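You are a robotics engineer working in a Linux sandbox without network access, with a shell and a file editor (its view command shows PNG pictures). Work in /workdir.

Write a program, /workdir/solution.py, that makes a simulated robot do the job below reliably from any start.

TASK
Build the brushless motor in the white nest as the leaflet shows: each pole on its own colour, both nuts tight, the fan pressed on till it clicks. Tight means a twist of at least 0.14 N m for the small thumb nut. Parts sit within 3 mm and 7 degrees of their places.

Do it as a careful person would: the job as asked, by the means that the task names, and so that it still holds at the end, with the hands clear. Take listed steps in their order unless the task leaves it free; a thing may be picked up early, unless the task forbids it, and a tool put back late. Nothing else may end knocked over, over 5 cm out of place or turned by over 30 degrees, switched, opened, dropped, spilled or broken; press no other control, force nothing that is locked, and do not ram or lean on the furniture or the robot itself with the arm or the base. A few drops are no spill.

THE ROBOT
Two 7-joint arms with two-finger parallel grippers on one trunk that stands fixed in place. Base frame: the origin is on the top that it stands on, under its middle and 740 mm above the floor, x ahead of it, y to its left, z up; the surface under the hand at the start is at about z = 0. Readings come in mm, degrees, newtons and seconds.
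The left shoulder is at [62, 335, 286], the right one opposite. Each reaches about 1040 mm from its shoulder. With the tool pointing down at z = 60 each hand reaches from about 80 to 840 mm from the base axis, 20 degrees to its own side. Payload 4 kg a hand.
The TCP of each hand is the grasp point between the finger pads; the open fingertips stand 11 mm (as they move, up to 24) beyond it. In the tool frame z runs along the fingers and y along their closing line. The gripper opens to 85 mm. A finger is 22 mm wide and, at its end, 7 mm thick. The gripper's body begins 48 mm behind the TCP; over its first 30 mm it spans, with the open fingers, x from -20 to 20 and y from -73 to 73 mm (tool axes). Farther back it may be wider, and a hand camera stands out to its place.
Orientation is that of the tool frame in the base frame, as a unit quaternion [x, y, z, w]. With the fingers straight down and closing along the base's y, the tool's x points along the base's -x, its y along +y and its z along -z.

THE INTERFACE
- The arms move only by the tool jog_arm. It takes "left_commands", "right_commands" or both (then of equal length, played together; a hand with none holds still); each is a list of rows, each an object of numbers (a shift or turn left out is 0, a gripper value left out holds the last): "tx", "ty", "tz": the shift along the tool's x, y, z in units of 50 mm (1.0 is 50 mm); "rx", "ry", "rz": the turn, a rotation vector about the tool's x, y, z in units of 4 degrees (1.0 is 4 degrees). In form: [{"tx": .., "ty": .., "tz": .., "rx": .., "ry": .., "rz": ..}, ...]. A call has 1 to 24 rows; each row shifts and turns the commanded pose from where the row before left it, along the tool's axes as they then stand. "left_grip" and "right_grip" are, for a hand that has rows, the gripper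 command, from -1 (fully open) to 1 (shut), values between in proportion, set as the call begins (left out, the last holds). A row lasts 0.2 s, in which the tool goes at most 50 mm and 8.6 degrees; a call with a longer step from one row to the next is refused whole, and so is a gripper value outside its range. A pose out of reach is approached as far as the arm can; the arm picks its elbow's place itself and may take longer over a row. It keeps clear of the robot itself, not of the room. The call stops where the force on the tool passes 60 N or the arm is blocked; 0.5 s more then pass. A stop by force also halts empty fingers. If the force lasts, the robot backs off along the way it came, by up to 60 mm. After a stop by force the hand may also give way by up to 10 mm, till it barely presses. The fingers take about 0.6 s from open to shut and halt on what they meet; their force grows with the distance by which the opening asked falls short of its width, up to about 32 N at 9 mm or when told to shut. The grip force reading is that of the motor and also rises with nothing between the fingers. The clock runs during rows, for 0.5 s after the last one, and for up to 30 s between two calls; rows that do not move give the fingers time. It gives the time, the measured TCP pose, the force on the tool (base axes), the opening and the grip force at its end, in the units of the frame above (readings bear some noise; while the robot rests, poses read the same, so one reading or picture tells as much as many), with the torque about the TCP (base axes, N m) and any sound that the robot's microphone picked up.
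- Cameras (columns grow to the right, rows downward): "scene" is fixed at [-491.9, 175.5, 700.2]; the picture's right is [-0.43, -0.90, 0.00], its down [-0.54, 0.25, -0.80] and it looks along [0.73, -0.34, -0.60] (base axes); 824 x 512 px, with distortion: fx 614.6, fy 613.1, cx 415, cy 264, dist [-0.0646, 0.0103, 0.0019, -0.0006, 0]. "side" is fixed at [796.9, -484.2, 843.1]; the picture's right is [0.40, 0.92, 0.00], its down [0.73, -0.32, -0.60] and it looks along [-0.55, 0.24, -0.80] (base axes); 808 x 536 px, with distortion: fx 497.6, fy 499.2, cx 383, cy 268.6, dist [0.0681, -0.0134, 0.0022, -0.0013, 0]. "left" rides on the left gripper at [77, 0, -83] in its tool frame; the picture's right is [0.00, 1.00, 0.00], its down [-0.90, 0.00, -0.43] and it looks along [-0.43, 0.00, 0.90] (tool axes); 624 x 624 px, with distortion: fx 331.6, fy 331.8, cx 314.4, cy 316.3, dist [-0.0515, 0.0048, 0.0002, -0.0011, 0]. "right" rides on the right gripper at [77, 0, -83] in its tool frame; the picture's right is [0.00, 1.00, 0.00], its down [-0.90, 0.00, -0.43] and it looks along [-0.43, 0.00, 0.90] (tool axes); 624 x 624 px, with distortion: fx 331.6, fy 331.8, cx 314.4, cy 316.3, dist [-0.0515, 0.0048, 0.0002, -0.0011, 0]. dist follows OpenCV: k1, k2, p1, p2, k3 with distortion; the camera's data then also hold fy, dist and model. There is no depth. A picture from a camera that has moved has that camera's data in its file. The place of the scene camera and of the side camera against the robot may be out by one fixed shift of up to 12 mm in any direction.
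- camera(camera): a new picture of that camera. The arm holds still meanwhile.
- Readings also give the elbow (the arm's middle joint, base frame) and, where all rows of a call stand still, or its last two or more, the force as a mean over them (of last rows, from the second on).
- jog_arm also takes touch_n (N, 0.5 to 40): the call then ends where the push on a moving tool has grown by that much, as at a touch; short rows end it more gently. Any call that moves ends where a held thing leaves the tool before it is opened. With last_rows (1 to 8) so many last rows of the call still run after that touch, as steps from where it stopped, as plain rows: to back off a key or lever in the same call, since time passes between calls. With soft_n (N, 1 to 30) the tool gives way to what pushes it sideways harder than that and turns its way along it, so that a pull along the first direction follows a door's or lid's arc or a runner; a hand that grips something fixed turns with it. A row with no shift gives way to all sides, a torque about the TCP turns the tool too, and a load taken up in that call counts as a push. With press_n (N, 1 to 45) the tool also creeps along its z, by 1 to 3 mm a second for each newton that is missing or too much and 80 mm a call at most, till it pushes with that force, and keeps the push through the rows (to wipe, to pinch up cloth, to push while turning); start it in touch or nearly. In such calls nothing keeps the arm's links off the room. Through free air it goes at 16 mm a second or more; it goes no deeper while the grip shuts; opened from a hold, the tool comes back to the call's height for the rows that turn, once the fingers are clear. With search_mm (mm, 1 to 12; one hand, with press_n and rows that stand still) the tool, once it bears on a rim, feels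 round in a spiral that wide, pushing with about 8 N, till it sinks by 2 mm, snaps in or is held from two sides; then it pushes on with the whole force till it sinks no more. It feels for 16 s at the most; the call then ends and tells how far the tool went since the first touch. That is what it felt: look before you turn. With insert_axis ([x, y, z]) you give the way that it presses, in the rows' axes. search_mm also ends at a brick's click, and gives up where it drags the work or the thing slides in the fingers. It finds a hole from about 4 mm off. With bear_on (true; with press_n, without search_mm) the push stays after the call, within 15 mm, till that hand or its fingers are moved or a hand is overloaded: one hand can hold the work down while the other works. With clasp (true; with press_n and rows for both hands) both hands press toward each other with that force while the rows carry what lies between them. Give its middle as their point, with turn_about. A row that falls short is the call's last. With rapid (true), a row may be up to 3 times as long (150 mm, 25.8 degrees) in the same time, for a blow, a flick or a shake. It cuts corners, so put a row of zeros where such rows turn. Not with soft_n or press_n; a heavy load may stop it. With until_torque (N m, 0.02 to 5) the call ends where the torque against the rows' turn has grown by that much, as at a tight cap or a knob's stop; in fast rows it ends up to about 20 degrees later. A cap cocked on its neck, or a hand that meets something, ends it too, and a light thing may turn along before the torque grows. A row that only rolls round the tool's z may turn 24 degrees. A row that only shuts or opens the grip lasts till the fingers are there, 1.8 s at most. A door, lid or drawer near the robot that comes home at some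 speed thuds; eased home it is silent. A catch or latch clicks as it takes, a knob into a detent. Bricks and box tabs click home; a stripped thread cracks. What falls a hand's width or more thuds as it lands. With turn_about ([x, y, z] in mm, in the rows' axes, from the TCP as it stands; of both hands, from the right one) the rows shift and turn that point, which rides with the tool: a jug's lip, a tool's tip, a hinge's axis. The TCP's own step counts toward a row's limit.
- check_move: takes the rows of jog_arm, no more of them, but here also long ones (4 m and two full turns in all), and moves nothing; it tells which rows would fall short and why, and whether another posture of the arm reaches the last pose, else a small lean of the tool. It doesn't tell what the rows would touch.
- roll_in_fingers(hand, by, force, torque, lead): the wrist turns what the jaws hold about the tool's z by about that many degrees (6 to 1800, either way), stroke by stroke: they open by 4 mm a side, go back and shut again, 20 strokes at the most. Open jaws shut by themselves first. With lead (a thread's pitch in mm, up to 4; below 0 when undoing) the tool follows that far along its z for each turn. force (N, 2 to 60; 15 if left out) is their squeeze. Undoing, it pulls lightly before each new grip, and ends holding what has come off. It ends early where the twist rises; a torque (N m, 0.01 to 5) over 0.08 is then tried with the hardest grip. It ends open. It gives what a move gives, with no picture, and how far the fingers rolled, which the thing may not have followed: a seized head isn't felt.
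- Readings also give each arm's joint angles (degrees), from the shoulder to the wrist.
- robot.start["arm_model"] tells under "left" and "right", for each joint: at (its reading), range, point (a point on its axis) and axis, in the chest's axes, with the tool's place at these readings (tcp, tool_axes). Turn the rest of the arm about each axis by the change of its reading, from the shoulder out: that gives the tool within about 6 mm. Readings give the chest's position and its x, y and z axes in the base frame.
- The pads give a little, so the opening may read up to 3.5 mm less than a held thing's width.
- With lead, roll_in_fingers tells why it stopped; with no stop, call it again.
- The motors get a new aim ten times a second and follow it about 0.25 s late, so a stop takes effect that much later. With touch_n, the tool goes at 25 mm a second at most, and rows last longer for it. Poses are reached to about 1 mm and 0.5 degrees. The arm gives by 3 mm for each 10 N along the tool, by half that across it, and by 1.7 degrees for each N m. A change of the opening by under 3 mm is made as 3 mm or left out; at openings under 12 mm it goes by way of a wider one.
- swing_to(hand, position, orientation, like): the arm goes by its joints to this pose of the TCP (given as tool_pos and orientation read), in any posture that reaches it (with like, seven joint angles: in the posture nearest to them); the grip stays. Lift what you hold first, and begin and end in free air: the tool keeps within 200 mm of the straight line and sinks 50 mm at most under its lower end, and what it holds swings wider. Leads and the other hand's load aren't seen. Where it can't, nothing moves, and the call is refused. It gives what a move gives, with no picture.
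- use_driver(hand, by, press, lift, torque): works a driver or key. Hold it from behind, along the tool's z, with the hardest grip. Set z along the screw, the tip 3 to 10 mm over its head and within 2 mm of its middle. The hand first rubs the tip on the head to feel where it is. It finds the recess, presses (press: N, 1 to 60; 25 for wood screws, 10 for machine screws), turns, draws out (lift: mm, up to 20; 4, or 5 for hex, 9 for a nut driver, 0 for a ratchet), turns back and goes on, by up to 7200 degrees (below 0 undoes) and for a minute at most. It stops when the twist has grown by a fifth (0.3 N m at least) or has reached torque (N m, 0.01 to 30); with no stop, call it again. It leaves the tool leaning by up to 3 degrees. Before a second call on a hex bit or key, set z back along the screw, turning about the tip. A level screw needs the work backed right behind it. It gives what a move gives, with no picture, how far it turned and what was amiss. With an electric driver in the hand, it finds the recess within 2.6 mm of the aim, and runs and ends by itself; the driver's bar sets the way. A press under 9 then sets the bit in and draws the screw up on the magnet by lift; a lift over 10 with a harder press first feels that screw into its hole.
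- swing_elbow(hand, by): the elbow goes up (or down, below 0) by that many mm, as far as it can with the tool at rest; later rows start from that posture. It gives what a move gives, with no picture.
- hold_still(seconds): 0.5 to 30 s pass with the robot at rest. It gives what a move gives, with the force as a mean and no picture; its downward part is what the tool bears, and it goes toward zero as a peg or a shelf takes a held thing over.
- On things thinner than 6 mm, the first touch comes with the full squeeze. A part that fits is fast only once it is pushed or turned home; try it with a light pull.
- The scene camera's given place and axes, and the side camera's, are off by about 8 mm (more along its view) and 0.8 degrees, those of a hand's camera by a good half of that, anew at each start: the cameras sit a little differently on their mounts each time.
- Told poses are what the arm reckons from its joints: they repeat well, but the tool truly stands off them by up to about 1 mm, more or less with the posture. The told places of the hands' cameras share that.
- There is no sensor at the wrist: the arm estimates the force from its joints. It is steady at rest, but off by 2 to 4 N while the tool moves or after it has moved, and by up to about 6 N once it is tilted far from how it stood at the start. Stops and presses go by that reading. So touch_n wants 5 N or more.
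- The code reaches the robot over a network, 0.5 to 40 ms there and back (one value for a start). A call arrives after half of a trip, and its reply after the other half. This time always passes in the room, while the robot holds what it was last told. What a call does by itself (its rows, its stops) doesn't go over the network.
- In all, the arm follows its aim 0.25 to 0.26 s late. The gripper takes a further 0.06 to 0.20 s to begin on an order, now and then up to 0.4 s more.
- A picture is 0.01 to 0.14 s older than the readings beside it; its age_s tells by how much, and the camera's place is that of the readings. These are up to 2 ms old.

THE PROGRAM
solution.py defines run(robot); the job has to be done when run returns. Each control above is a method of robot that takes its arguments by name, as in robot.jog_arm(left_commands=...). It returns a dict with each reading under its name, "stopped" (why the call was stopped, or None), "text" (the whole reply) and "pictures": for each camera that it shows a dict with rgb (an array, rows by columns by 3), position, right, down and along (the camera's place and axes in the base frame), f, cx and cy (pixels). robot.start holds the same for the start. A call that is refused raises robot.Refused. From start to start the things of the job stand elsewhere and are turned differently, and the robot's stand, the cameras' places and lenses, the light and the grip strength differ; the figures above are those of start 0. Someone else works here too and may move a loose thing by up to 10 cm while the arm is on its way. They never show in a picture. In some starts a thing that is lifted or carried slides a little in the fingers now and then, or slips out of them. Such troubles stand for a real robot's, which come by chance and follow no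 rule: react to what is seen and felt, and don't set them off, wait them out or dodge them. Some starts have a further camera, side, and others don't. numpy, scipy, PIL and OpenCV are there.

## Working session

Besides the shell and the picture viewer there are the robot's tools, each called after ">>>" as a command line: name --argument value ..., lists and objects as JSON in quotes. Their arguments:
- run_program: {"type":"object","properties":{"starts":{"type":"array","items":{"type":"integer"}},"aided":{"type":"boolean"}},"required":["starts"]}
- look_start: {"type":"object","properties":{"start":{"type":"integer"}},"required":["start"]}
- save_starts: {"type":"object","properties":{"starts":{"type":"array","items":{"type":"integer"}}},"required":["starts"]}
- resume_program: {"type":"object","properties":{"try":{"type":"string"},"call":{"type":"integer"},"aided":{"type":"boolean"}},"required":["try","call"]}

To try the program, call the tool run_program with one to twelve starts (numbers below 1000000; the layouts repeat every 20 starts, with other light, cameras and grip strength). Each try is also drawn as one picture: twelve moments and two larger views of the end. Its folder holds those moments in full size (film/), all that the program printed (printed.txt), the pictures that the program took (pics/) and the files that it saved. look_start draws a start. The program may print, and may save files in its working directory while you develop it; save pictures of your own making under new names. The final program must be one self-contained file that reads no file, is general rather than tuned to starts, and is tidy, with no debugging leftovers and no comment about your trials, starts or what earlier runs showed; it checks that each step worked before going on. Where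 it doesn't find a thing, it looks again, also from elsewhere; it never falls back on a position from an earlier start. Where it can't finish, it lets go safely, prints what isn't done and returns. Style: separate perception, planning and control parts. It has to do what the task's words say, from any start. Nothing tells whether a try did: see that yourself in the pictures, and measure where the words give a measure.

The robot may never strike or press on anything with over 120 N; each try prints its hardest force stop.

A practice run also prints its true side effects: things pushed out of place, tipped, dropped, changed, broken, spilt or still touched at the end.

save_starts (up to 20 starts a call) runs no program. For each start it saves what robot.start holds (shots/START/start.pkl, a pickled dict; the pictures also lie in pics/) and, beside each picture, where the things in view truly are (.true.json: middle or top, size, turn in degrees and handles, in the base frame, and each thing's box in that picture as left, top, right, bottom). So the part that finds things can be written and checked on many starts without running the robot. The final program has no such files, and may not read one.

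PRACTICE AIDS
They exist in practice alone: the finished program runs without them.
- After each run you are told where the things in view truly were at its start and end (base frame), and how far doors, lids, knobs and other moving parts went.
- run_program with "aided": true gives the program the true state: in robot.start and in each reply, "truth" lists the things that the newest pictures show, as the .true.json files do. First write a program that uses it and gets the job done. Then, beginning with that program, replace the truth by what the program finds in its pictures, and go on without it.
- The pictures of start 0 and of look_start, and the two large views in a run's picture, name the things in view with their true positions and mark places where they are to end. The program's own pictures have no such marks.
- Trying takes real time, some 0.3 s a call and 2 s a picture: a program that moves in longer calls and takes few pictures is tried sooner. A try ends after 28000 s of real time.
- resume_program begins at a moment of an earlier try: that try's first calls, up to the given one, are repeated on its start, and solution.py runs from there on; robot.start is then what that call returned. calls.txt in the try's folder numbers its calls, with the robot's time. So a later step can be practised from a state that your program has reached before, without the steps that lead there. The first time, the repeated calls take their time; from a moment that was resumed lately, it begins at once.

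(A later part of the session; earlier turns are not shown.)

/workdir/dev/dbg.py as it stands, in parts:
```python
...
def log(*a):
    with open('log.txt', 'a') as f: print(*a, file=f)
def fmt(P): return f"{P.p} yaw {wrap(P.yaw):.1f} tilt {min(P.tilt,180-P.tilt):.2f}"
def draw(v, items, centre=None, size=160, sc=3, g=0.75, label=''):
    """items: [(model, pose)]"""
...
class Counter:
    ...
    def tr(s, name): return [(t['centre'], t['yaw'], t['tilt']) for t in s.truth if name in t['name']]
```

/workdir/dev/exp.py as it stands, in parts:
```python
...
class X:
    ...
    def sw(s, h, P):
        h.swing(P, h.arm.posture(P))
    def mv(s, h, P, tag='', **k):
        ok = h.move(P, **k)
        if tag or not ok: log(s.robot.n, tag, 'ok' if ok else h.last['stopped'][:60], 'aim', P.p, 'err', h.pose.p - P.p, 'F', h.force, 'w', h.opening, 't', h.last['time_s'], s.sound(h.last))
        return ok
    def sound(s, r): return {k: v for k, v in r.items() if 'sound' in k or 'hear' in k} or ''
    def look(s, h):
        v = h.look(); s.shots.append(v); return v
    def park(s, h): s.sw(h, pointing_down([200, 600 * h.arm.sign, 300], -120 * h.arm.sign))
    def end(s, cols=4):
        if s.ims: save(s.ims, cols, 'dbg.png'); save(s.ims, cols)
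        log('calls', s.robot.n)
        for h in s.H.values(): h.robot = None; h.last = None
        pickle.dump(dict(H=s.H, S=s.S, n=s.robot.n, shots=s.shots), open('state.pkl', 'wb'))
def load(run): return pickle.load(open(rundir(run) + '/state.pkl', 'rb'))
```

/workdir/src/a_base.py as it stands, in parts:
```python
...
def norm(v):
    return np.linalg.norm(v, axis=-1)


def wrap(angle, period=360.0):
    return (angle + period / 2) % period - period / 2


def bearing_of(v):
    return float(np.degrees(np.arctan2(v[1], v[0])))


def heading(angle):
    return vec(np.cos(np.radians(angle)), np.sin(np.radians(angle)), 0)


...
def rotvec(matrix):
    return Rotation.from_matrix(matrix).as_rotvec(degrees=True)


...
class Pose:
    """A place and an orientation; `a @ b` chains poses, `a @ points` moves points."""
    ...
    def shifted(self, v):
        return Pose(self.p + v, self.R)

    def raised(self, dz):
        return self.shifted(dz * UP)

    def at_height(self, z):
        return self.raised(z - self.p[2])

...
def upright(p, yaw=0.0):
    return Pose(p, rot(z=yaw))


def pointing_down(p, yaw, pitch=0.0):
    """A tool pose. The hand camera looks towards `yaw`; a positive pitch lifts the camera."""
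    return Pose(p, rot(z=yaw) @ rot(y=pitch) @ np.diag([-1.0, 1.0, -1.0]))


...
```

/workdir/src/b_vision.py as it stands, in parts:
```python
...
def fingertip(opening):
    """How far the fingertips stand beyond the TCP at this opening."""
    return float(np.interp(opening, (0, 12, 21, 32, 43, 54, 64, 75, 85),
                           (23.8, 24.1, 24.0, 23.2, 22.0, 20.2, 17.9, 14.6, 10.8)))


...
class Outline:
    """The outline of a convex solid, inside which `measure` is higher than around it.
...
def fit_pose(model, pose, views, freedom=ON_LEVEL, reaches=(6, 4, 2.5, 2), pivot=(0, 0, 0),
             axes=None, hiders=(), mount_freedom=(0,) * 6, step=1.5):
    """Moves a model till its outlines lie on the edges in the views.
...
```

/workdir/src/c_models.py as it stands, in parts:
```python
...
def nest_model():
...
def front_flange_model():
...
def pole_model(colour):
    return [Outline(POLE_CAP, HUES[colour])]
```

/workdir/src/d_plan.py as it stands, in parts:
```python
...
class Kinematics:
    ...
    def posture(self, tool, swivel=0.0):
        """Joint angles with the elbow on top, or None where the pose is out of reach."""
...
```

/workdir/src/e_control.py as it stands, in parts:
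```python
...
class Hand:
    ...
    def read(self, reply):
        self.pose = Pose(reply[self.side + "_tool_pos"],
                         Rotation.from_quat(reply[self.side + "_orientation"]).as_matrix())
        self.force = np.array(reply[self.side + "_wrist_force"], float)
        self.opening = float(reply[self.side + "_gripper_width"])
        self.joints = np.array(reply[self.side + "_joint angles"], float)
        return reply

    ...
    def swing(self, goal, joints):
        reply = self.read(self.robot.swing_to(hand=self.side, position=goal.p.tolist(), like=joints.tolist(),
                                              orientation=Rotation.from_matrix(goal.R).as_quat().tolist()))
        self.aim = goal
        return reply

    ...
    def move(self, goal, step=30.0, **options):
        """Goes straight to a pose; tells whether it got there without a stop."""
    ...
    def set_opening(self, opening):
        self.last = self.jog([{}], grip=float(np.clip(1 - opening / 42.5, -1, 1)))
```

View /workdir/tmp/a.png

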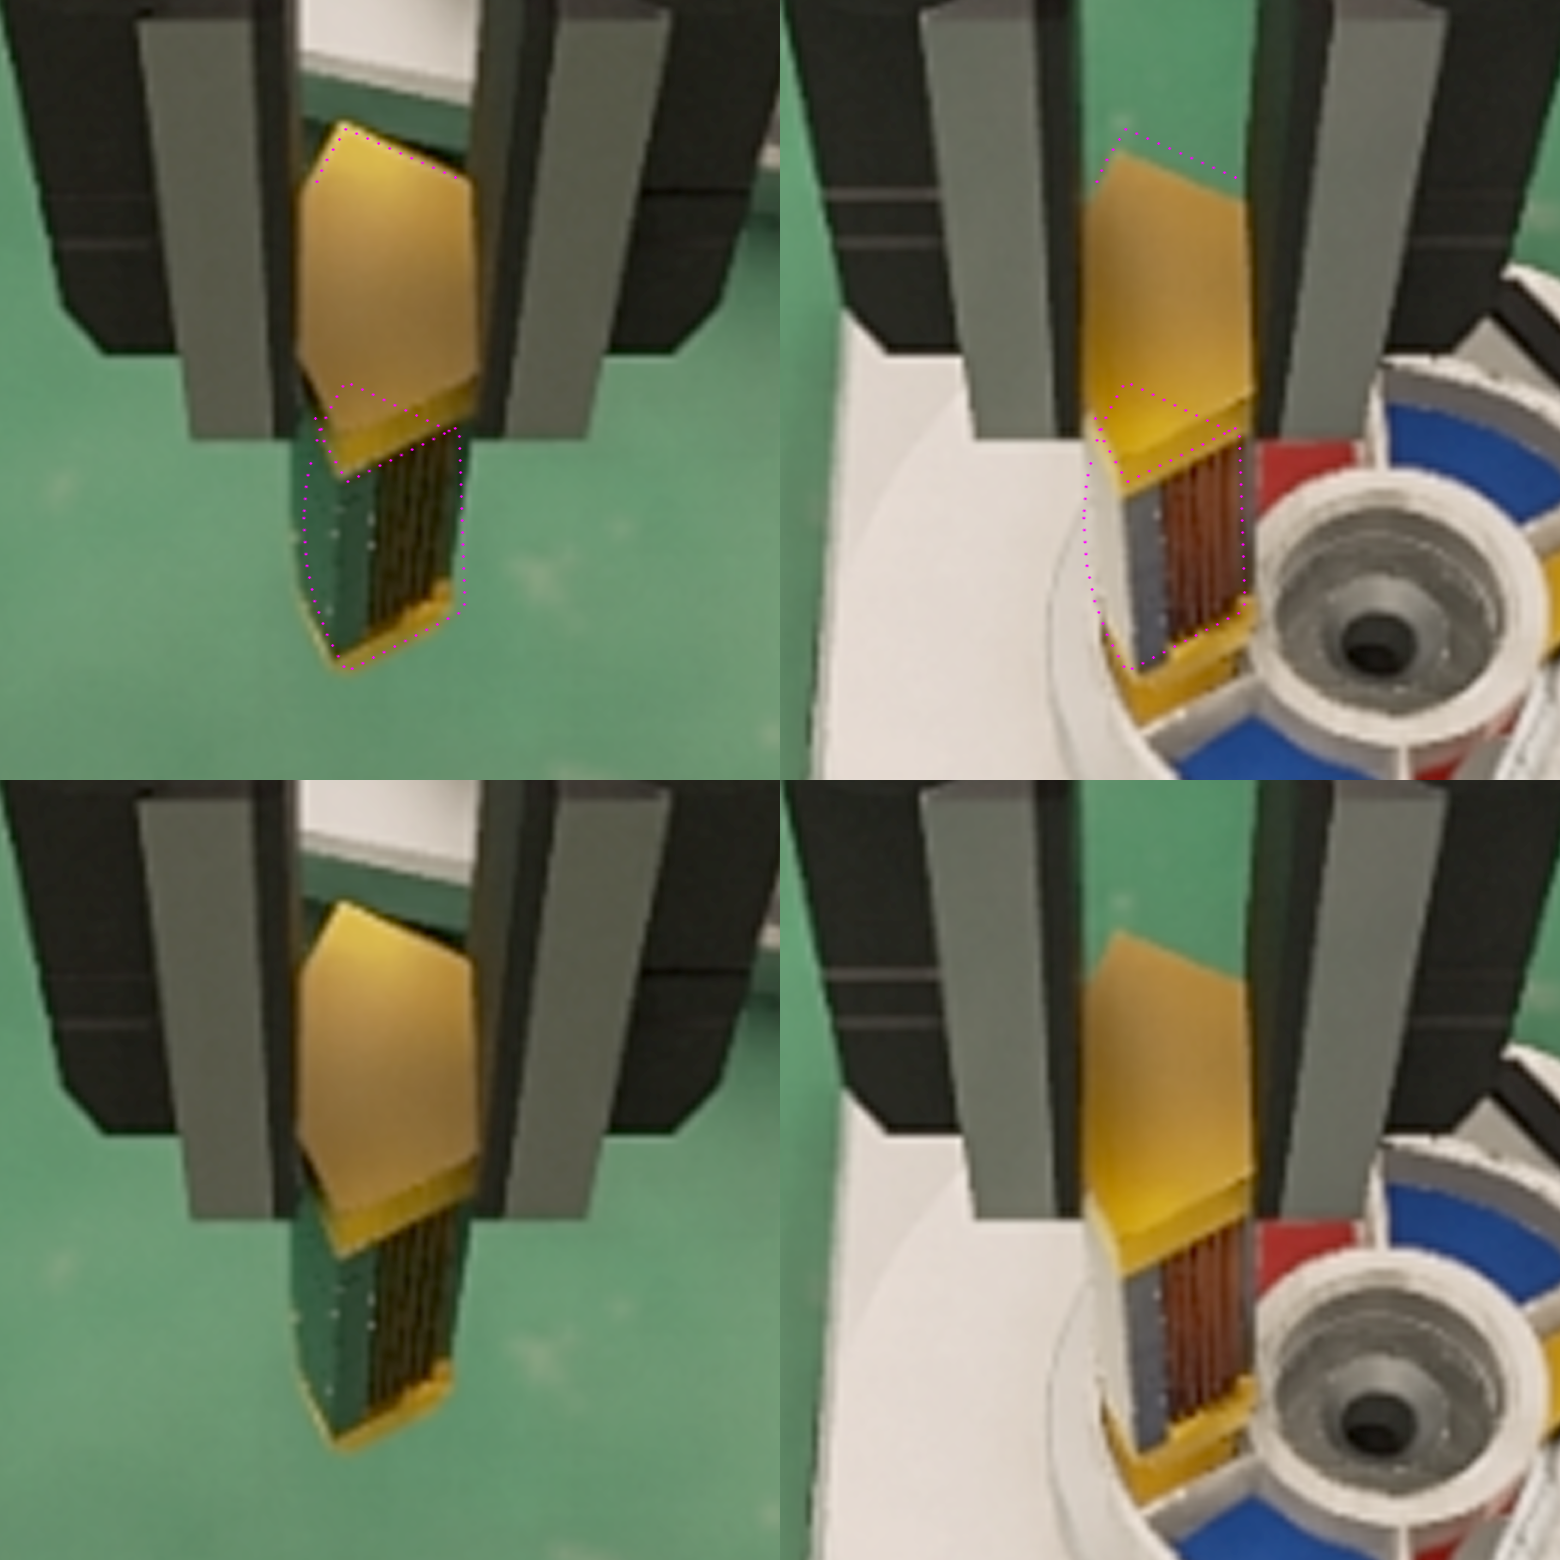

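```bash
cd /workdir && cat > solution.py <<'EOF'
import sys
sys.path.insert(0, '/workdir/dev')
from exp import *
def low_edge(points, eye): return (points[:, 2] < 6.1) & (np.sum((points * (1,1,0)) * (eye - points), 1) > 0)
def model(c): return [Outline(POLE_CAP, HUES[c]), Outline(POLE_COLLAR, HUES[c], low_edge)]
def run(robot):
    x = X(robot, '009'); H = x.H; sw, mv = x.sw, x.mv
    h = H['left']; nest = x.S['nests']['left']; held = x.S['held']
    R0 = pointing_down([0,0,0], -90).R.T
    held = Pose([-0.4, 0.1, 55.1], R0)
    def meas(tag):
        nonlocal held
        v = x.look(h)
        f = fit_pose(model('yellow'), v.tool @ held, [v], freedom=(3, .5, 3, 3, .3, 1), pivot=(0, 0, 33), axes=v.tool.R)
        held = v.tool.inv @ f.pose
        log(tag, 't', h.last['time_s'], 'cap', held @ [0, 0, 36], 'foot', held.p, 'w', h.opening, h.last['left_grasp_force'], round(f.score, 2))
        x.ims.append(draw(v, [(model('yellow'), f.pose)], centre=v.tool @ [0, 0, 30], size=130, sc=3, label=tag))
    h.last = h.read(robot.start)
    meas('start')
    for k in range(4):
        h.last = h.read(x.robot.hold_still(seconds=3)); meas('still')
    for k in range(3):
        mv(h, h.aim.raised(20)); meas('up')
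    for k in range(3):
        mv(h, h.aim.shifted(vec(-10, 0, 0))); meas('side')
    x.end()
EOF
```

```text
(no output)
```

>>> resume_program --try "009_start14" --call 57 --aided true

```text
start 14: the program ran to its end; ended at 133 s after 21 calls; force stops 0; side effects: bl pole2 is still touched; picture: runs/011_start14/film.png
truly, at the start (base frame, mm): front flange middle [375.0, 300.0, 36.0], turned -21.0 degrees; red stator pole middle [313.0, -338.0, 18.0], turned 81.0 degrees; yellow stator pole middle [420.0, 32.0, 18.0], turned -75.0 degrees; blue stator pole middle [277.0, -284.0, 18.0], turned 29.0 degrees; red stator pole middle [439.0, -225.0, 18.0], turned -102.0 degrees; yellow stator pole middle [247.0, -109.0, 6.0], turned 5.0 degrees; blue stator pole middle [404.0, -129.0, 18.0], turned -155.0 degrees; magnet rotor middle [395.0, 175.0, 56.0], turned -90.0 degrees; connection ring middle [190.0, 93.0, 6.0], turned -4.0 degrees; stator housing middle [365.0, 456.0, 24.0], turned -3.0 degrees; rear bearing middle [314.0, 181.0, 4.0], turned 28.0 degrees; rear flange middle [188.0, -247.0, 5.0], turned 1.0 degrees; small thumb nut middle [189.0, 8.0, 7.0], turned 4.0 degrees; small thumb nut middle [216.0, -82.0, 7.0], turned 51.0 degrees; cooling fan middle [208.0, 236.0, 8.0], turned 4.0 degrees; leaflet middle [638.0, 73.0, 133.0], turned -77.0 degrees
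truly, at the end (base frame, mm): front flange middle [300.0, 50.0, 68.0], turned -90.0 degrees; red stator pole middle [313.0, -338.0, 18.0], turned 81.0 degrees; yellow stator pole middle [390.0, 32.0, 108.0], turned -75.0 degrees; blue stator pole middle [277.0, -284.0, 18.0], turned 29.0 degrees; red stator pole middle [439.0, -225.0, 18.0], turned -102.0 degrees; yellow stator pole middle [247.0, -109.0, 6.0], turned 5.0 degrees; blue stator pole middle [404.0, -129.0, 18.0], turned -155.0 degrees; magnet rotor middle [395.0, 175.0, 56.0], turned -90.0 degrees; connection ring middle [190.0, 93.0, 6.0], turned -4.0 degrees; stator housing middle [365.0, 456.0, 24.0], turned -3.0 degrees; rear bearing middle [314.0, 181.0, 4.0], turned 28.0 degrees; rear flange middle [188.0, -247.0, 5.0], turned 1.0 degrees; small thumb nut middle [189.0, 8.0, 7.0], turned 4.0 degrees; small thumb nut middle [216.0, -82.0, 7.0], turned 51.0 degrees; cooling fan middle [208.0, 236.0, 8.0], turned 4.0 degrees; leaflet middle [638.0, 73.0, 133.0], turned -77.0 degrees
```

```bash
cd /workdir && cat runs/011*/log.txt | cut -c1-300
```

```text
start t 113.9 cap [ 0.65  0.35 17.09] foot [ 0.74  1.59 53.07] w 12.0 40.4 0.73
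still t 117.5 cap [ 0.9   0.38 16.78] foot [ 1.1   1.51 52.76] w 12.0 40.5 0.75
still t 121.1 cap [ 1.2   0.42 16.4 ] foot [ 1.54  1.29 52.39] w 12.0 41.0 0.85
still t 124.6 cap [ 1.27  0.44 16.28] foot [ 1.74  1.22 52.26] w 12.0 40.4 0.89
still t 128.2 cap [ 1.27  0.42 16.24] foot [ 1.88  1.16 52.23] w 12.0 40.5 0.9
up t 128.9 cap [ 0.78  0.34 17.07] foot [ 1.52  1.2  53.05] w 12.0 40.9 0.89
up t 129.7 cap [ 0.77  0.33 17.04] foot [ 1.63  1.2  53.02] w 12.0 40.5 0.89
up t 130.4 cap [ 0.65  0.36 17.22] foot [ 1.6   1.18 53.19] w 12.0 40.9 0.89
side t 131.2 cap [ 0.67  0.31 17.15] foot [ 1.69  1.17 53.12] w 12.0 40.4 0.86
side t 132.0 cap [ 0.79  0.31 16.9 ] foot [ 1.87  1.2  52.87] w 12.0 41.3 0.89
side t 132.8 cap [ 0.76  0.31 16.99] foot [ 1.89  1.16 52.96] w 12.0 41.1 0.85
calls 78
```

```bash
cd /workdir && python3 - <<'EOF'
s=open('solution.py').read()
i=s.index("    for k in range(4):")
s=s[:i]+'''    mv(h, h.aim.at_height(150)); meas('150')
    a = nest.yaw + 90
    slot = upright(nest.p + POLE_RADIUS * heading(a) + [0, 0, NEST_TOP + 8], a)
    T = slot @ Pose([-0.4, 0.1, 55.1], R0).inv
    sw(h, T.raised(60)); meas('swing')
    mv(h, T.raised(12)); meas('down')
    for k in range(4):
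        mv(h, T.raised(90)); meas('up')
        sw(h, pointing_down([400, 40, 180], 180)); meas('swing')
        sw(h, T.raised(90)); meas('swing')
        mv(h, T.raised(40)); meas('down')
    x.end()
'''
s=s.replace("freedom=(3, .5, 3, 3, .3, 1)","freedom=(.1, .3, 5, 3, .3, 1), reaches=(8,6,4,3,2,2)")
open('solution.py','w').write(s)
EOF
```

```text
(no output)
```

>>> resume_program --try "009_start14" --call 57 --aided true

```text
start 14: the program ran to its end; ended at 165 s after 39 calls; force stops 0; side effects: none; picture: runs/012_start14/film.png
truly, at the start (base frame, mm): front flange middle [375.0, 300.0, 36.0], turned -21.0 degrees; red stator pole middle [313.0, -338.0, 18.0], turned 81.0 degrees; yellow stator pole middle [420.0, 32.0, 18.0], turned -75.0 degrees; blue stator pole middle [277.0, -284.0, 18.0], turned 29.0 degrees; red stator pole middle [439.0, -225.0, 18.0], turned -102.0 degrees; yellow stator pole middle [247.0, -109.0, 6.0], turned 5.0 degrees; blue stator pole middle [404.0, -129.0, 18.0], turned -155.0 degrees; magnet rotor middle [395.0, 175.0, 56.0], turned -90.0 degrees; connection ring middle [190.0, 93.0, 6.0], turned -4.0 degrees; stator housing middle [365.0, 456.0, 24.0], turned -3.0 degrees; rear bearing middle [314.0, 181.0, 4.0], turned 28.0 degrees; rear flange middle [188.0, -247.0, 5.0], turned 1.0 degrees; small thumb nut middle [189.0, 8.0, 7.0], turned 4.0 degrees; small thumb nut middle [216.0, -82.0, 7.0], turned 51.0 degrees; cooling fan middle [208.0, 236.0, 8.0], turned 4.0 degrees; leaflet middle [638.0, 73.0, 133.0], turned -77.0 degrees
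truly, at the end (base frame, mm): front flange middle [300.0, 50.0, 68.0], turned -90.0 degrees; red stator pole middle [313.0, -338.0, 18.0], turned 81.0 degrees; yellow stator pole middle [510.0, 48.0, 6.0], turned -92.0 degrees; blue stator pole middle [277.0, -284.0, 18.0], turned 29.0 degrees; red stator pole middle [439.0, -225.0, 18.0], turned -102.0 degrees; yellow stator pole middle [247.0, -109.0, 6.0], turned 5.0 degrees; blue stator pole middle [404.0, -129.0, 18.0], turned -155.0 degrees; magnet rotor middle [395.0, 175.0, 56.0], turned -90.0 degrees; connection ring middle [190.0, 93.0, 6.0], turned -4.0 degrees; stator housing middle [365.0, 456.0, 24.0], turned -3.0 degrees; rear bearing middle [314.0, 181.0, 4.0], turned 28.0 degrees; rear flange middle [188.0, -247.0, 5.0], turned 1.0 degrees; small thumb nut middle [189.0, 8.0, 7.0], turned 4.0 degrees; small thumb nut middle [216.0, -82.0, 7.0], turned 51.0 degrees; cooling fan middle [208.0, 236.0, 8.0], turned 4.0 degrees; leaflet middle [638.0, 73.0, 133.0], turned -77.0 degrees
```

```bash
cd /workdir && cat runs/012*/log.txt | cut -c1-300
```

```text
start t 113.9 cap [-0.39  0.21 18.44] foot [-0.41  2.05 54.39] w 12.0 40.4 0.74
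150 t 115.1 cap [-0.39  0.27 18.65] foot [-0.4   2.02 54.61] w 12.0 40.5 0.73
swing t 115.1 cap [-0.39  0.28 18.57] foot [-0.41  1.93 54.53] w 12.0 40.5 0.7
down t 121.5 cap [-0.39  0.26 18.55] foot [-0.36  1.86 54.52] w 12.0 40.7 0.71
up t 122.8 cap [-0.38  0.29 18.55] foot [-0.37  1.92 54.51] w 12.0 40.7 0.81
swing t 122.8 cap [-0.39  0.26 18.63] foot [-0.36  1.96 54.59] w 12.0 40.7 0.66
swing t 122.8 cap [-0.38  0.28 18.55] foot [-0.36  1.84 54.52] w 12.0 40.7 0.81
down t 133.2 cap [-0.38  0.28 18.55] foot [-0.37  1.81 54.51] w 12.0 40.6 0.7
up t 134.2 cap [-0.38  0.28 18.56] foot [-0.36  1.84 54.52] w 12.0 41.1 0.81
swing t 134.2 cap [-0.38  0.3  18.65] foot [-0.35  1.83 54.61] w 12.0 41.1 0.65
swing t 134.2 cap [-0.38  0.29 18.55] foot [-0.36  1.76 54.52] w 12.0 41.1 0.81
down t 144.4 cap [-0.37  0.29 18.55] foot [-0.36  1.68 54.52] w 12.0 40.9 0.69
up t 145.6 cap [-0.37  0.3  18.55] foot [-0.36  1.74 54.52] w 12.0 41.0 0.81
swing t 145.6 cap [-0.37  0.29 18.63] foot [-0.35  1.78 54.6 ] w 12.0 41.0 0.68
swing t 145.6 cap [-0.37  0.3  18.56] foot [-0.35  1.66 54.54] w 12.0 41.0 0.8
down t 155.9 cap [-0.37  0.31 18.54] foot [-0.36  1.65 54.52] w 12.0 41.2 0.7
up t 156.8 cap [-0.36  0.31 18.55] foot [-0.36  1.67 54.52] w 12.0 40.5 0.8
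swing t 156.8 cap [-0.37  0.28 18.62] foot [-0.35  1.69 54.59] w 12.0 40.5 0.66
swing t 156.8 cap [-0.37  0.2  16.6 ] foot [-0.35  3.19 52.48] w 0.0 40.5 0.27
down t 165.0 cap [-0.37  0.2  16.6 ] foot [-0.35  3.19 52.48] w 0.0 30.9 0.0
calls 96
```

```bash
cd /workdir && cat > solution.py <<'EOF'
import sys
sys.path.insert(0, '/workdir/dev')
from exp import *
def low_edge(points, eye): return (points[:, 2] < 6.1) & (np.sum((points * (1,1,0)) * (eye - points), 1) > 0)
def model(c): return [Outline(POLE_CAP, HUES[c]), Outline(POLE_COLLAR, HUES[c], low_edge)]
def run(robot):
    x = X(robot, '009'); H = x.H; sw, mv = x.sw, x.mv
    h = H['left']; nest = x.S['nests']['left']
    R0 = pointing_down([0,0,0], -90).R.T
    h.last = h.read(robot.start); h.aim = h.aim.raised(-30)
    D = 15
    mv(h, h.aim.raised(-D)); h.set_opening(0)
    held = Pose([-0.4, 0.1, 55.1 - D], R0)
    def meas(tag):
        nonlocal held
        v = x.look(h)
        f = fit_pose(model('yellow'), v.tool @ held, [v], freedom=(.1, .3, 5, 3, .3, 1), reaches=(10,8,6,4,3,2,2), pivot=(0, 0, 33), axes=v.tool.R)
        held = v.tool.inv @ f.pose
        log(tag, 't', h.last['time_s'], 'cap', held @ [0, 0, 36], 'foot', held.p, 'w', h.opening, h.last['left_grasp_force'], round(f.score, 2), x.robot.tr('yellow')[0])
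        if len(x.ims) < 24: x.ims.append(draw(v, [(model('yellow'), f.pose)], centre=v.tool @ [0, 0, 20], size=130, sc=2, label=tag))
        return h.opening > 5
    meas('start')
    mv(h, h.aim.at_height(150)); meas('150')
    for k in range(14):
        h.last = h.swing(pointing_down([280, 50, 180], 90), h.arm.posture(pointing_down([280, 50, 180], 90)))
        if not meas('swing'): break
        mv(h, h.aim.shifted(vec(100, 0, 0)))
        if not meas('jog'): break
        h.last = h.swing(pointing_down([400, -40, 180], 180), h.arm.posture(pointing_down([400, -40, 180], 180)))
        if not meas('swing'): break
    x.end(6)
EOF
```

```text
(no output)
```

>>> resume_program --try "009_start14" --call 53 --aided true

```text
start 14: the program ran to its end; ended at 138 s after 17 calls; force stops 0; side effects: none; picture: runs/013_start14/film.png
truly, at the start (base frame, mm): front flange middle [375.0, 300.0, 36.0], turned -21.0 degrees; red stator pole middle [313.0, -338.0, 18.0], turned 81.0 degrees; yellow stator pole middle [420.0, 32.0, 18.0], turned -75.0 degrees; blue stator pole middle [277.0, -284.0, 18.0], turned 29.0 degrees; red stator pole middle [439.0, -225.0, 18.0], turned -102.0 degrees; yellow stator pole middle [247.0, -109.0, 6.0], turned 5.0 degrees; blue stator pole middle [404.0, -129.0, 18.0], turned -155.0 degrees; magnet rotor middle [395.0, 175.0, 56.0], turned -90.0 degrees; connection ring middle [190.0, 93.0, 6.0], turned -4.0 degrees; stator housing middle [365.0, 456.0, 24.0], turned -3.0 degrees; rear bearing middle [314.0, 181.0, 4.0], turned 28.0 degrees; rear flange middle [188.0, -247.0, 5.0], turned 1.0 degrees; small thumb nut middle [189.0, 8.0, 7.0], turned 4.0 degrees; small thumb nut middle [216.0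, -82.0, 7.0], turned 51.0 degrees; cooling fan middle [208.0, 236.0, 8.0], turned 4.0 degrees; leaflet middle [638.0, 73.0, 133.0], turned -77.0 degrees
truly, at the end (base frame, mm): front flange middle [300.0, 50.0, 68.0], turned -90.0 degrees; red stator pole middle [313.0, -338.0, 18.0], turned 81.0 degrees; yellow stator pole middle [390.0, -35.0, 6.0], turned -16.0 degrees; blue stator pole middle [277.0, -284.0, 18.0], turned 29.0 degrees; red stator pole middle [439.0, -225.0, 18.0], turned -102.0 degrees; yellow stator pole middle [247.0, -109.0, 6.0], turned 5.0 degrees; blue stator pole middle [404.0, -129.0, 18.0], turned -155.0 degrees; magnet rotor middle [395.0, 175.0, 56.0], turned -90.0 degrees; connection ring middle [190.0, 93.0, 6.0], turned -4.0 degrees; stator housing middle [365.0, 456.0, 24.0], turned -3.0 degrees; rear bearing middle [314.0, 181.0, 4.0], turned 28.0 degrees; rear flange middle [188.0, -247.0, 5.0], turned 1.0 degrees; small thumb nut middle [189.0, 8.0, 7.0], turned 4.0 degrees; small thumb nut middle [216.0, -82.0, 7.0], turned 51.0 degrees; cooling fan middle [208.0, 236.0, 8.0], turned 4.0 degrees; leaflet middle [638.0, 73.0, 133.0], turned -77.0 degrees
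```

```bash
cd /workdir && cat runs/013*/log.txt | cut -c1-300
```

```text
start t 113.9 cap [-0.4   0.24  3.03] foot [-0.39  1.11 39.02] w 12.0 41.0 0.74 ([420.0, 32.0, 18.0], -75.0, 0)
150 t 115.2 cap [-0.4   0.31  3.06] foot [-0.37  1.12 39.05] w 12.0 40.8 0.76 ([419.0, 32.0, 128.0], -75.0, 0)
swing t 120.6 cap [-0.42  0.37  4.87] foot [-0.32  0.97 40.87] w 12.0 41.0 0.78 ([280.0, 50.0, 157.0], 180.0, 0)
jog t 122.0 cap [-0.43  0.33  4.85] foot [-0.28  0.98 40.84] w 12.0 40.7 0.79 ([380.0, 50.0, 156.0], 180.0, 0)
swing t 127.6 cap [-0.45  0.31  4.86] foot [-0.24  0.97 40.85] w 12.0 40.8 0.78 ([399.0, -40.0, 156.0], -91.0, 0)
swing t 132.6 cap [-0.46  0.36  4.89] foot [-0.21  0.96 40.88] w 12.0 40.9 0.78 ([280.0, 50.0, 156.0], 180.0, 0)
jog t 134.0 cap [-0.47  0.31  4.86] foot [-0.17  0.97 40.85] w 12.0 40.8 0.79 ([380.0, 50.0, 156.0], 180.0, 0)
swing t 138.0 cap [-0.47  0.31  4.86] foot [-0.17  0.97 40.85] w 0.0 31.3 0.0 ([390.0, -35.0, 6.0], -16.0, 90)
calls 74
```

```bash
cd /workdir
cat >> dev/exp.py <<'EOF'
def low_edge(points, eye): return (points[:, 2] < 6.1) & (np.sum((points * (1,1,0)) * (eye - points), 1) > 0)
def pmodel(c): return [Outline(POLE_CAP, HUES[c]), Outline(POLE_COLLAR, HUES[c], low_edge)]
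def calibrate(x, s, c):
    h = x.H[s]; x.sw(h, pointing_down(c + [0, 0, 250], 180)); V = []
    for d, z, yaw in ((0, 130, 110), (0, 90, 180), (50, 150, 180), (-50, 150, 180), (0, 130, 250)):
        x.sw(h, pointing_down(c + [0, d, z], yaw)); V.append(x.look(h))
    f = fit_pose(nest_model(), upright(c, 90), V, reaches=(14, 10, 7, 5, 3, 2, 2), mount_freedom=(4, 4, 4, .5, .5, .5))
    log(s, fmt(f.pose), f.score, h.mount.true.p - h.mount.told.p, rotvec(h.mount.true.R @ h.mount.told.R.T))
    x.S.setdefault('nests', {})[s] = f.pose
def settle(x, h, P, tol=0.25):
    for k in range(4):
        e = P.p - h.pose.p
        if norm(e[:2]) < tol: break
        x.mv(h, Pose(P.p + (0.5 * e * (1, 1, 0) if k else 0), P.R))
def pick_pole(x, h, colour, p0, depth, flip):
    yaw = p0.yaw + (90 if flip else -90)
    x.sw(h, pointing_down(p0.p + [0, 0, 160] + 20 * heading(yaw), yaw)); x.mv(h, pointing_down(p0.p + [0, 0, 85] + 40 * heading(yaw), yaw))
    v = x.look(h); f = fit_pose(pole_model(colour), p0, [v]); log('pole', fmt(f.pose), f.score)
    G = pointing_down(f.pose.p + [0, 0, 36 - depth + fingertip(12)], f.pose.yaw + (90 if flip else -90))
    h.set_opening(30); x.mv(h, G.raised(depth + 8)); x.mv(h, G); settle(x, h, G)
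    h.set_opening(0); log('grip', h.opening, h.pose.p - G.p, h.force)
    x.mv(h, G.at_height(170))
    return G.inv @ f.pose
def in_hand(x, h, colour, held, show=True):
    v = x.look(h)
    f = fit_pose(pmodel(colour), v.tool @ held, [v], freedom=(.1, .3, 5, 3, .3, 1), reaches=(10,8,6,4,3,2,2), pivot=(0, 0, 33), axes=v.tool.R)
    held = v.tool.inv @ f.pose
    log('  cap', held @ [0, 0, 36], 'foot', held.p, 'w', h.opening, round(f.score, 2))
    if show: x.ims.append(draw(v, [(pmodel(colour), f.pose)], centre=v.tool @ [0, 0, 45], size=160, sc=3))
    return held
EOF
cat > solution.py <<'EOF'
import sys
sys.path.insert(0, '/workdir/dev')
from exp import *
def run(robot):
    x = X(robot); H = x.H; sw, mv = x.sw, x.mv
    x.park(H['left']); calibrate(x, 'right', vec(300, 50, 0)); x.park(H['right']); calibrate(x, 'left', vec(300, 50, 0))
    h = H['left']; nest = x.S['nests']['left']
    P = pointing_down(vec(375, 300, 110) + 77 * heading(159), 159); sw(h, P); v = x.look(h)
    f = fit_pose(front_flange_model(), upright([375, 300, 0], -21), [v]); log('flange', fmt(f.pose), f.score)
    G = pointing_down(f.pose.p + [0, 0, fingertip(56) + 1.2], f.pose.yaw + 180)
    mv(h, G.at_height(110)); h.set_opening(70); mv(h, G); mv(h, G)
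    h.set_opening(0); log('grip', h.opening, h.pose.p - G.p, h.force)
    held = h.pose.inv @ f.pose
    mv(h, G.at_height(150))
    T = pointing_down(nest.p + [0, 0, 150], nest.yaw); sw(h, T)
    T = upright(nest.p + [0, 0, NEST_TOP], nest.yaw + 180) @ held.inv
    T = pointing_down(T.p, T.yaw)
    mv(h, T.raised(12))
    mv(h, T.raised(-4), 'seat', step=1.5, touch_n=8); log(h.pose.p - T.p)
    h.set_opening(70); mv(h, T.raised(120))
    held = held0 = pick_pole(x, h, 'yellow', upright([420, 32, 0], -75), 10, False)
    a = nest.yaw + 90
    slot = upright(nest.p + POLE_RADIUS * heading(a) + [0, 0, NEST_TOP + 8], a)
    T = slot @ held.inv
    sw(h, T.raised(70)); mv(h, T.raised(12), 'above'); held = in_hand(x, h, 'yellow', held)
    for d in ((0, 0), (1, 0), (-1, 0), (0, 1), (0, -1), (2, 0), (-2, 0), (0, 2), (0, -2), (0, 0)):
        off = slot.R @ vec(*d, 0)
        mv(h, T.raised(9).shifted(off)); settle(x, h, T.raised(9).shifted(off))
        h.move(T.raised(-3).shifted(off), step=1.5, touch_n=6)
        log(d, 'rel', slot.R.T @ (h.pose.p - T.p), 'F', h.force, x.sound(h.last), x.robot.tr('yellow')[0])
        held = in_hand(x, h, 'yellow', held)
        if len(x.ims) < 11: mv(h, h.aim.at_height(T.p[2] + 9))
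    h.set_opening(18); mv(h, T.raised(80)); log(x.robot.tr('yellow'))
    x.end()
EOF
```

```text
(no output)
```

>>> run_program --starts '[34]' --aided true

```text
start 34: the program ran to its end; ended at 168 s after 125 calls; force stops 0; side effects: none; picture: runs/014_start34/film.png
truly, at the start (base frame, mm): front flange middle [375.0, 300.0, 36.0], turned -21.0 degrees; red stator pole middle [313.0, -338.0, 18.0], turned 81.0 degrees; yellow stator pole middle [420.0, 32.0, 18.0], turned -75.0 degrees; blue stator pole middle [277.0, -284.0, 18.0], turned 29.0 degrees; red stator pole middle [439.0, -225.0, 18.0], turned -102.0 degrees; yellow stator pole middle [247.0, -109.0, 6.0], turned 5.0 degrees; blue stator pole middle [404.0, -129.0, 18.0], turned -155.0 degrees; magnet rotor middle [395.0, 175.0, 56.0], turned -90.0 degrees; connection ring middle [190.0, 93.0, 6.0], turned -4.0 degrees; stator housing middle [365.0, 456.0, 24.0], turned -3.0 degrees; rear bearing middle [314.0, 181.0, 4.0], turned 28.0 degrees; rear flange middle [188.0, -247.0, 5.0], turned 1.0 degrees; small thumb nut middle [189.0, 8.0, 7.0], turned 4.0 degrees; small thumb nut middle [216.0, -82.0, 7.0], turned 51.0 degrees; cooling fan middle [208.0, 236.0, 8.0], turned 4.0 degrees; leaflet middle [638.0, 73.0, 133.0], turned -77.0 degrees
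truly, at the end (base frame, mm): front flange middle [300.0, 50.0, 68.0], turned -90.0 degrees; red stator pole middle [313.0, -338.0, 18.0], turned 81.0 degrees; yellow stator pole middle [282.0, 50.0, 58.0], turned 180.0 degrees; blue stator pole middle [277.0, -284.0, 18.0], turned 29.0 degrees; red stator pole middle [439.0, -225.0, 18.0], turned -102.0 degrees; yellow stator pole middle [247.0, -109.0, 6.0], turned 5.0 degrees; blue stator pole middle [404.0, -129.0, 18.0], turned -155.0 degrees; magnet rotor middle [395.0, 175.0, 56.0], turned -90.0 degrees; connection ring middle [190.0, 93.0, 6.0], turned -4.0 degrees; stator housing middle [365.0, 456.0, 24.0], turned -3.0 degrees; rear bearing middle [314.0, 181.0, 4.0], turned 28.0 degrees; rear flange middle [188.0, -247.0, 5.0], turned 1.0 degrees; small thumb nut middle [189.0, 8.0, 7.0], turned 4.0 degrees; small thumb nut middle [216.0, -82.0, 7.0], turned 51.0 degrees; cooling fan middle [208.0, 236.0, 8.0], turned 4.0 degrees; leaflet middle [638.0, 73.0, 133.0], turned -77.0 degrees
```

```bash
cd /workdir && cat runs/014*/log.txt | cut -c1-300
```

```text
right [300.65  50.74   0.  ] yaw 89.9 tilt 0.00 1.0 [ 4.32 -2.78 -5.15] [-0.42 -0.51  0.32]
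left [300.05  50.26   0.  ] yaw 89.9 tilt 0.00 1.0 [  8.45  -4.02 -10.72] [-0.17 -0.2   0.04]
flange [374.79 299.87   0.  ] yaw -20.8 tilt 0.00 0.6973684210526315
grip 56.1 [-0.09  0.53 -0.14] [ 0.   1.8 -2.6]
35 seat stopped in row 11 (left hand): the force on the tool changed aim [300.52  50.54  48.8 ] err [-0.42 -0.24  3.8 ] F [-1.3  0.  -0.9] w 56.1 t 83.0 
[-0.42 -0.24 -0.2 ]
pole [419.24  31.77   0.  ] yaw -75.2 tilt 0.00 0.9888888888888889
grip 12.0 [0.56 0.13 0.1 ] [1.3 2.1 0.5]
51 above ok aim [281.05  50.3  102.1 ] err [-0.45 -0.   -0.7 ] F [-0.7  1.7 -0.8] w 12.0 t 106.5 
  cap [ 0.    0.12 12.41] foot [ 0.04 -1.38 48.38] w 12.0 0.66
(0, 0) rel [-0.25  0.3  -0.4 ] F [-0.8  2.3  4.3]  ([282.0, 50.0, 58.0], 180.0, 1)
  cap [ 0.01  0.19 11.82] foot [ 0.05 -1.52 47.78] w 12.0 0.7
(1, 0) rel [ 0.75  0.11 -0.7 ] F [-1.   2.2  0.7]  ([280.0, 50.0, 58.0], 180.0, 1)
  cap [ 0.01  0.19 11.79] foot [ 0.07 -1.66 47.74] w 12.0 0.8
(-1, 0) rel [-0.75 -0.4   4.8 ] F [0.2 2.9 1.1]  ([282.0, 51.0, 63.0], 180.0, 1)
  cap [ 0.02  0.33 11.78] foot [ 0.09 -3.4  47.59] w 12.0 0.65
(0, 1) rel [ 0.45  1.21 -0.6 ] F [0.  0.8 0.2]  ([281.0, 49.0, 58.0], 180.0, 1)
  cap [ 0.02  0.13 11.76] foot [ 0.1  -0.53 47.75] w 12.0 0.75
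(0, -1) rel [ 0.15 -0.3  -0.9 ] F [0.4 1.  0.3]  ([281.0, 51.0, 58.0], 180.0, 1)
  cap [ 0.03  0.07 11.69] foot [ 0.14  0.53 47.69] w 12.0 0.69
(2, 0) rel [2.55 0.31 4.8 ] F [-1.3  1.3 -1. ]  ([279.0, 50.0, 64.0], 180.0, 1)
  cap [ 0.04  0.26 11.68] foot [ 0.18 -2.52 47.57] w 12.0 0.78
(-2, 0) rel [-1.75 -0.1   4.7 ] F [ 0.4  1.2 -0.5]  ([283.0, 50.0, 63.0], 180.0, 1)
  cap [ 0.04  0.27 11.66] foot [ 0.2  -3.02 47.5 ] w 12.0 0.68
(0, 2) rel [-0.05  2.    4.6 ] F [0.6 0.5 0.8]  ([281.0, 49.0, 63.0], 180.0, 1)
  cap [ 0.04  0.28 11.61] foot [ 0.2  -2.83 47.47] w 12.0 0.68
(0, -2) rel [ 0.06 -1.1  -0.7 ] F [-2.   1.3  4.2]  ([281.0, 51.0, 58.0], 180.0, 1)
  cap [ 0.05  0.26 11.59] foot [ 0.19 -1.82 47.53] w 12.0 0.68
(0, 0) rel [-0.15  0.6  -0.7 ] F [ 0.1  1.3 -0.2]  ([282.0, 50.0, 58.0], 180.0, 1)
  cap [ 0.05  0.15 11.62] foot [ 0.24 -0.38 47.62] w 12.0 0.74
[([282.0, 50.0, 58.0], 180.0, 0), ([247.0, -109.0, 6.0], 5.0, 90)]
calls 125
```

```bash
cd /workdir && python3 -c "
import pickle
s=pickle.load(open('shots/14/start.pkl','rb'))
print(s['arm_model']['left']['range']); print([k for k in s]); print(s['text'][:1500])
"; grep -h "allow a turn" -r runs/*/log.txt runs/*/printed.txt 2>/dev/null | head
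```

```text
[[-175.0, 175.0], [-126.0, 126.0], [-175.0, 175.0], [2.0, 145.0], [-175.0, 175.0], [-117.0, 117.0], [-175.0, 175.0]]
['stopped', 'text', 'time_s', 'left_tool_pos', 'left_orientation', 'left_wrist_force', 'left_wrist_torque', 'left_gripper_width', 'left_grasp_force', 'left_joint angles', 'left_elbow', 'right_tool_pos', 'right_orientation', 'right_wrist_force', 'right_wrist_torque', 'right_gripper_width', 'right_grasp_force', 'right_joint angles', 'right_elbow', 'chest position', 'chest axes', 'pictures', 'arm_model']
time_s: 0.0
left_tool_pos: [465.2, 279.9, 276.0]
left_orientation: [0.0, 1.0, 0.0, -0.002]
left_wrist_force: [0.0, 0.0, 0.0]
left_wrist_torque: [0.0, 0.0, 0.0]
left_gripper_width: 85.3
left_grasp_force: 0.1
left_joint angles: [135.6, -48.8, 81.8, 95.7, 48.1, 92.4, 124.6]
left_elbow: [291.0, 540.9, 568.0]
right_tool_pos: [366.2, -88.7, 344.2]
right_orientation: [0.0, 1.0, 0.0, 0.001]
right_wrist_force: [0.0, 0.0, 0.0]
right_wrist_torque: [0.0, 0.0, 0.0]
right_gripper_width: 85.3
right_grasp_force: 0.0
right_joint angles: [24.1, 11.7, -17.6, 87.1, 3.6, 81.7, 138.1]
right_elbow: [138.1, -301.0, 697.8]
chest position: [0.2, -0.1, 285.7]
chest axes: [[1.0, -0.0004, 0.0], [0.0004, 1.0, 0.0], [0.0, 0.0, 1.0]]
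left joints allow a turn about the tool's z of: [210.0, -280.0]
left joints allow a turn about the tool's z of: [60.0, -340.0]
dict_keys(['stopped', 'text', 'time_s', 'left_tool_pos', 'left_orientation', 'left_wrist_force', 'left_wrist_torque', 'left_gripper_width', 'left_grasp_force', 'left_joint angles', 'left_elbow', 'right_tool_pos', 'right_orientation', 'right_wrist_force', 'right_wrist_torque', 'right_gripper_width', 'right_grasp_force', 'right_joint angles', 'right_elbow', "left joints allow a turn about the tool's z of", 'chest position', 'chest axes', 'truth', 'pictures']) []
```

```bash
cd /workdir && cat >> dev/exp.py <<'EOF'
def insert_pole(x, h, colour, held, angle, depth, out=1.5):
    nest = x.S['nests'][h.side]
    a = nest.yaw + angle
    slot = upright(nest.p + POLE_RADIUS * heading(a) + [0, 0, NEST_TOP + 8], a)
    T = slot @ held.inv
    x.sw(h, T.raised(80)); x.mv(h, T.raised(42).shifted(out * heading(a)), 'above'); hh = in_hand(x, h, colour, held)
    corr = T.R @ vec(0, -0.6 * hh.p[1], 0); T = T.shifted(corr)
    P = T.raised(42).shifted(out * heading(a)); x.mv(h, P); settle(x, h, P)
    x.mv(h, T.raised(depth + 8).shifted(out * heading(a)), 'between', step=3, touch_n=6); in_hand(x, h, colour, held)
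    x.mv(h, T.raised(depth + 6)); settle(x, h, T.raised(depth + 6))
    h.move(T.raised(-3), step=1.5, touch_n=6); log('rel', slot.R.T @ (h.pose.p - T.p), 'F', h.force, x.robot.tr(colour)); in_hand(x, h, colour, held)
    h.set_opening(17); log('open', h.opening, x.sound(h.last)); x.mv(h, h.aim.raised(60)); v = x.look(h); log('want', slot.p + [0, 0, 18], wrap(a), x.robot.tr(colour))
    x.ims.append(draw(v, [], centre=nest.p + [0, 0, 70], size=160, sc=3))
EOF
cat > solution.py <<'EOF'
import sys
sys.path.insert(0, '/workdir/dev')
from exp import *
def run(robot):
    x = X(robot, '014'); H = x.H; sw, mv = x.sw, x.mv
    x.park(H['left']); h = H['right']; nest = x.S['nests']['right']
    az = bearing_of(nest.p - h.arm.shoulder)
    for colour, p, yaw, angle in (('red', (313, -338), 81, 210), ('blue', (277, -284), 29, 330), ('red', (439, -225), -102, 30), ('blue', (404, -129), -155, 150)):
        p0 = upright([*p, 0], yaw); az0 = bearing_of(p0.p - h.arm.shoulder)
        flip = max((False, True), key=lambda f: min(abs(wrap(nest.yaw + angle + (90 if f else -90) - az)), abs(wrap(yaw + (90 if f else -90) - az0))))
        log('---', colour, angle, flip)
        held = pick_pole(x, h, colour, p0, 10, flip)
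        insert_pole(x, h, colour, held, angle, 10)
    x.end()
EOF
```

```text
(no output)
```

>>> resume_program --try "014_start34" --call 125 --aided true

```text
start 34: the program ran to its end; ended at 323 s after 124 calls; force stops 0; side effects: none; picture: runs/015_start34/film.png
truly, at the start (base frame, mm): front flange middle [375.0, 300.0, 36.0], turned -21.0 degrees; red stator pole middle [313.0, -338.0, 18.0], turned 81.0 degrees; yellow stator pole middle [420.0, 32.0, 18.0], turned -75.0 degrees; blue stator pole middle [277.0, -284.0, 18.0], turned 29.0 degrees; red stator pole middle [439.0, -225.0, 18.0], turned -102.0 degrees; yellow stator pole middle [247.0, -109.0, 6.0], turned 5.0 degrees; blue stator pole middle [404.0, -129.0, 18.0], turned -155.0 degrees; magnet rotor middle [395.0, 175.0, 56.0], turned -90.0 degrees; connection ring middle [190.0, 93.0, 6.0], turned -4.0 degrees; stator housing middle [365.0, 456.0, 24.0], turned -3.0 degrees; rear bearing middle [314.0, 181.0, 4.0], turned 28.0 degrees; rear flange middle [188.0, -247.0, 5.0], turned 1.0 degrees; small thumb nut middle [189.0, 8.0, 7.0], turned 4.0 degrees; small thumb nut middle [216.0, -82.0, 7.0], turned 51.0 degrees; cooling fan middle [208.0, 236.0, 8.0], turned 4.0 degrees; leaflet middle [638.0, 73.0, 133.0], turned -77.0 degrees
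truly, at the end (base frame, mm): front flange middle [299.0, 50.0, 71.0], turned -82.0 degrees; red stator pole middle [268.0, -19.0, 12.0], turned -90.0 degrees; yellow stator pole middle [214.0, 25.0, 6.0], turned -154.0 degrees; blue stator pole middle [340.0, 168.0, 6.0], turned -98.0 degrees; red stator pole middle [226.0, 118.0, 9.0], turned 84.0 degrees; yellow stator pole middle [247.0, -109.0, 6.0], turned 5.0 degrees; blue stator pole middle [424.0, 3.0, 9.0], turned -6.0 degrees; magnet rotor middle [395.0, 175.0, 56.0], turned -90.0 degrees; connection ring middle [190.0, 93.0, 6.0], turned -4.0 degrees; stator housing middle [365.0, 456.0, 24.0], turned -3.0 degrees; rear bearing middle [308.0, 182.0, 4.0], turned 32.0 degrees; rear flange middle [188.0, -247.0, 5.0], turned 1.0 degrees; small thumb nut middle [189.0, 8.0, 7.0], turned 4.0 degrees; small thumb nut middle [216.0, -82.0, 7.0], turned 51.0 degrees; cooling fan middle [208.0, 236.0, 8.0], turned 4.0 degrees; leaflet middle [638.0, 73.0, 133.0], turned -77.0 degrees
```

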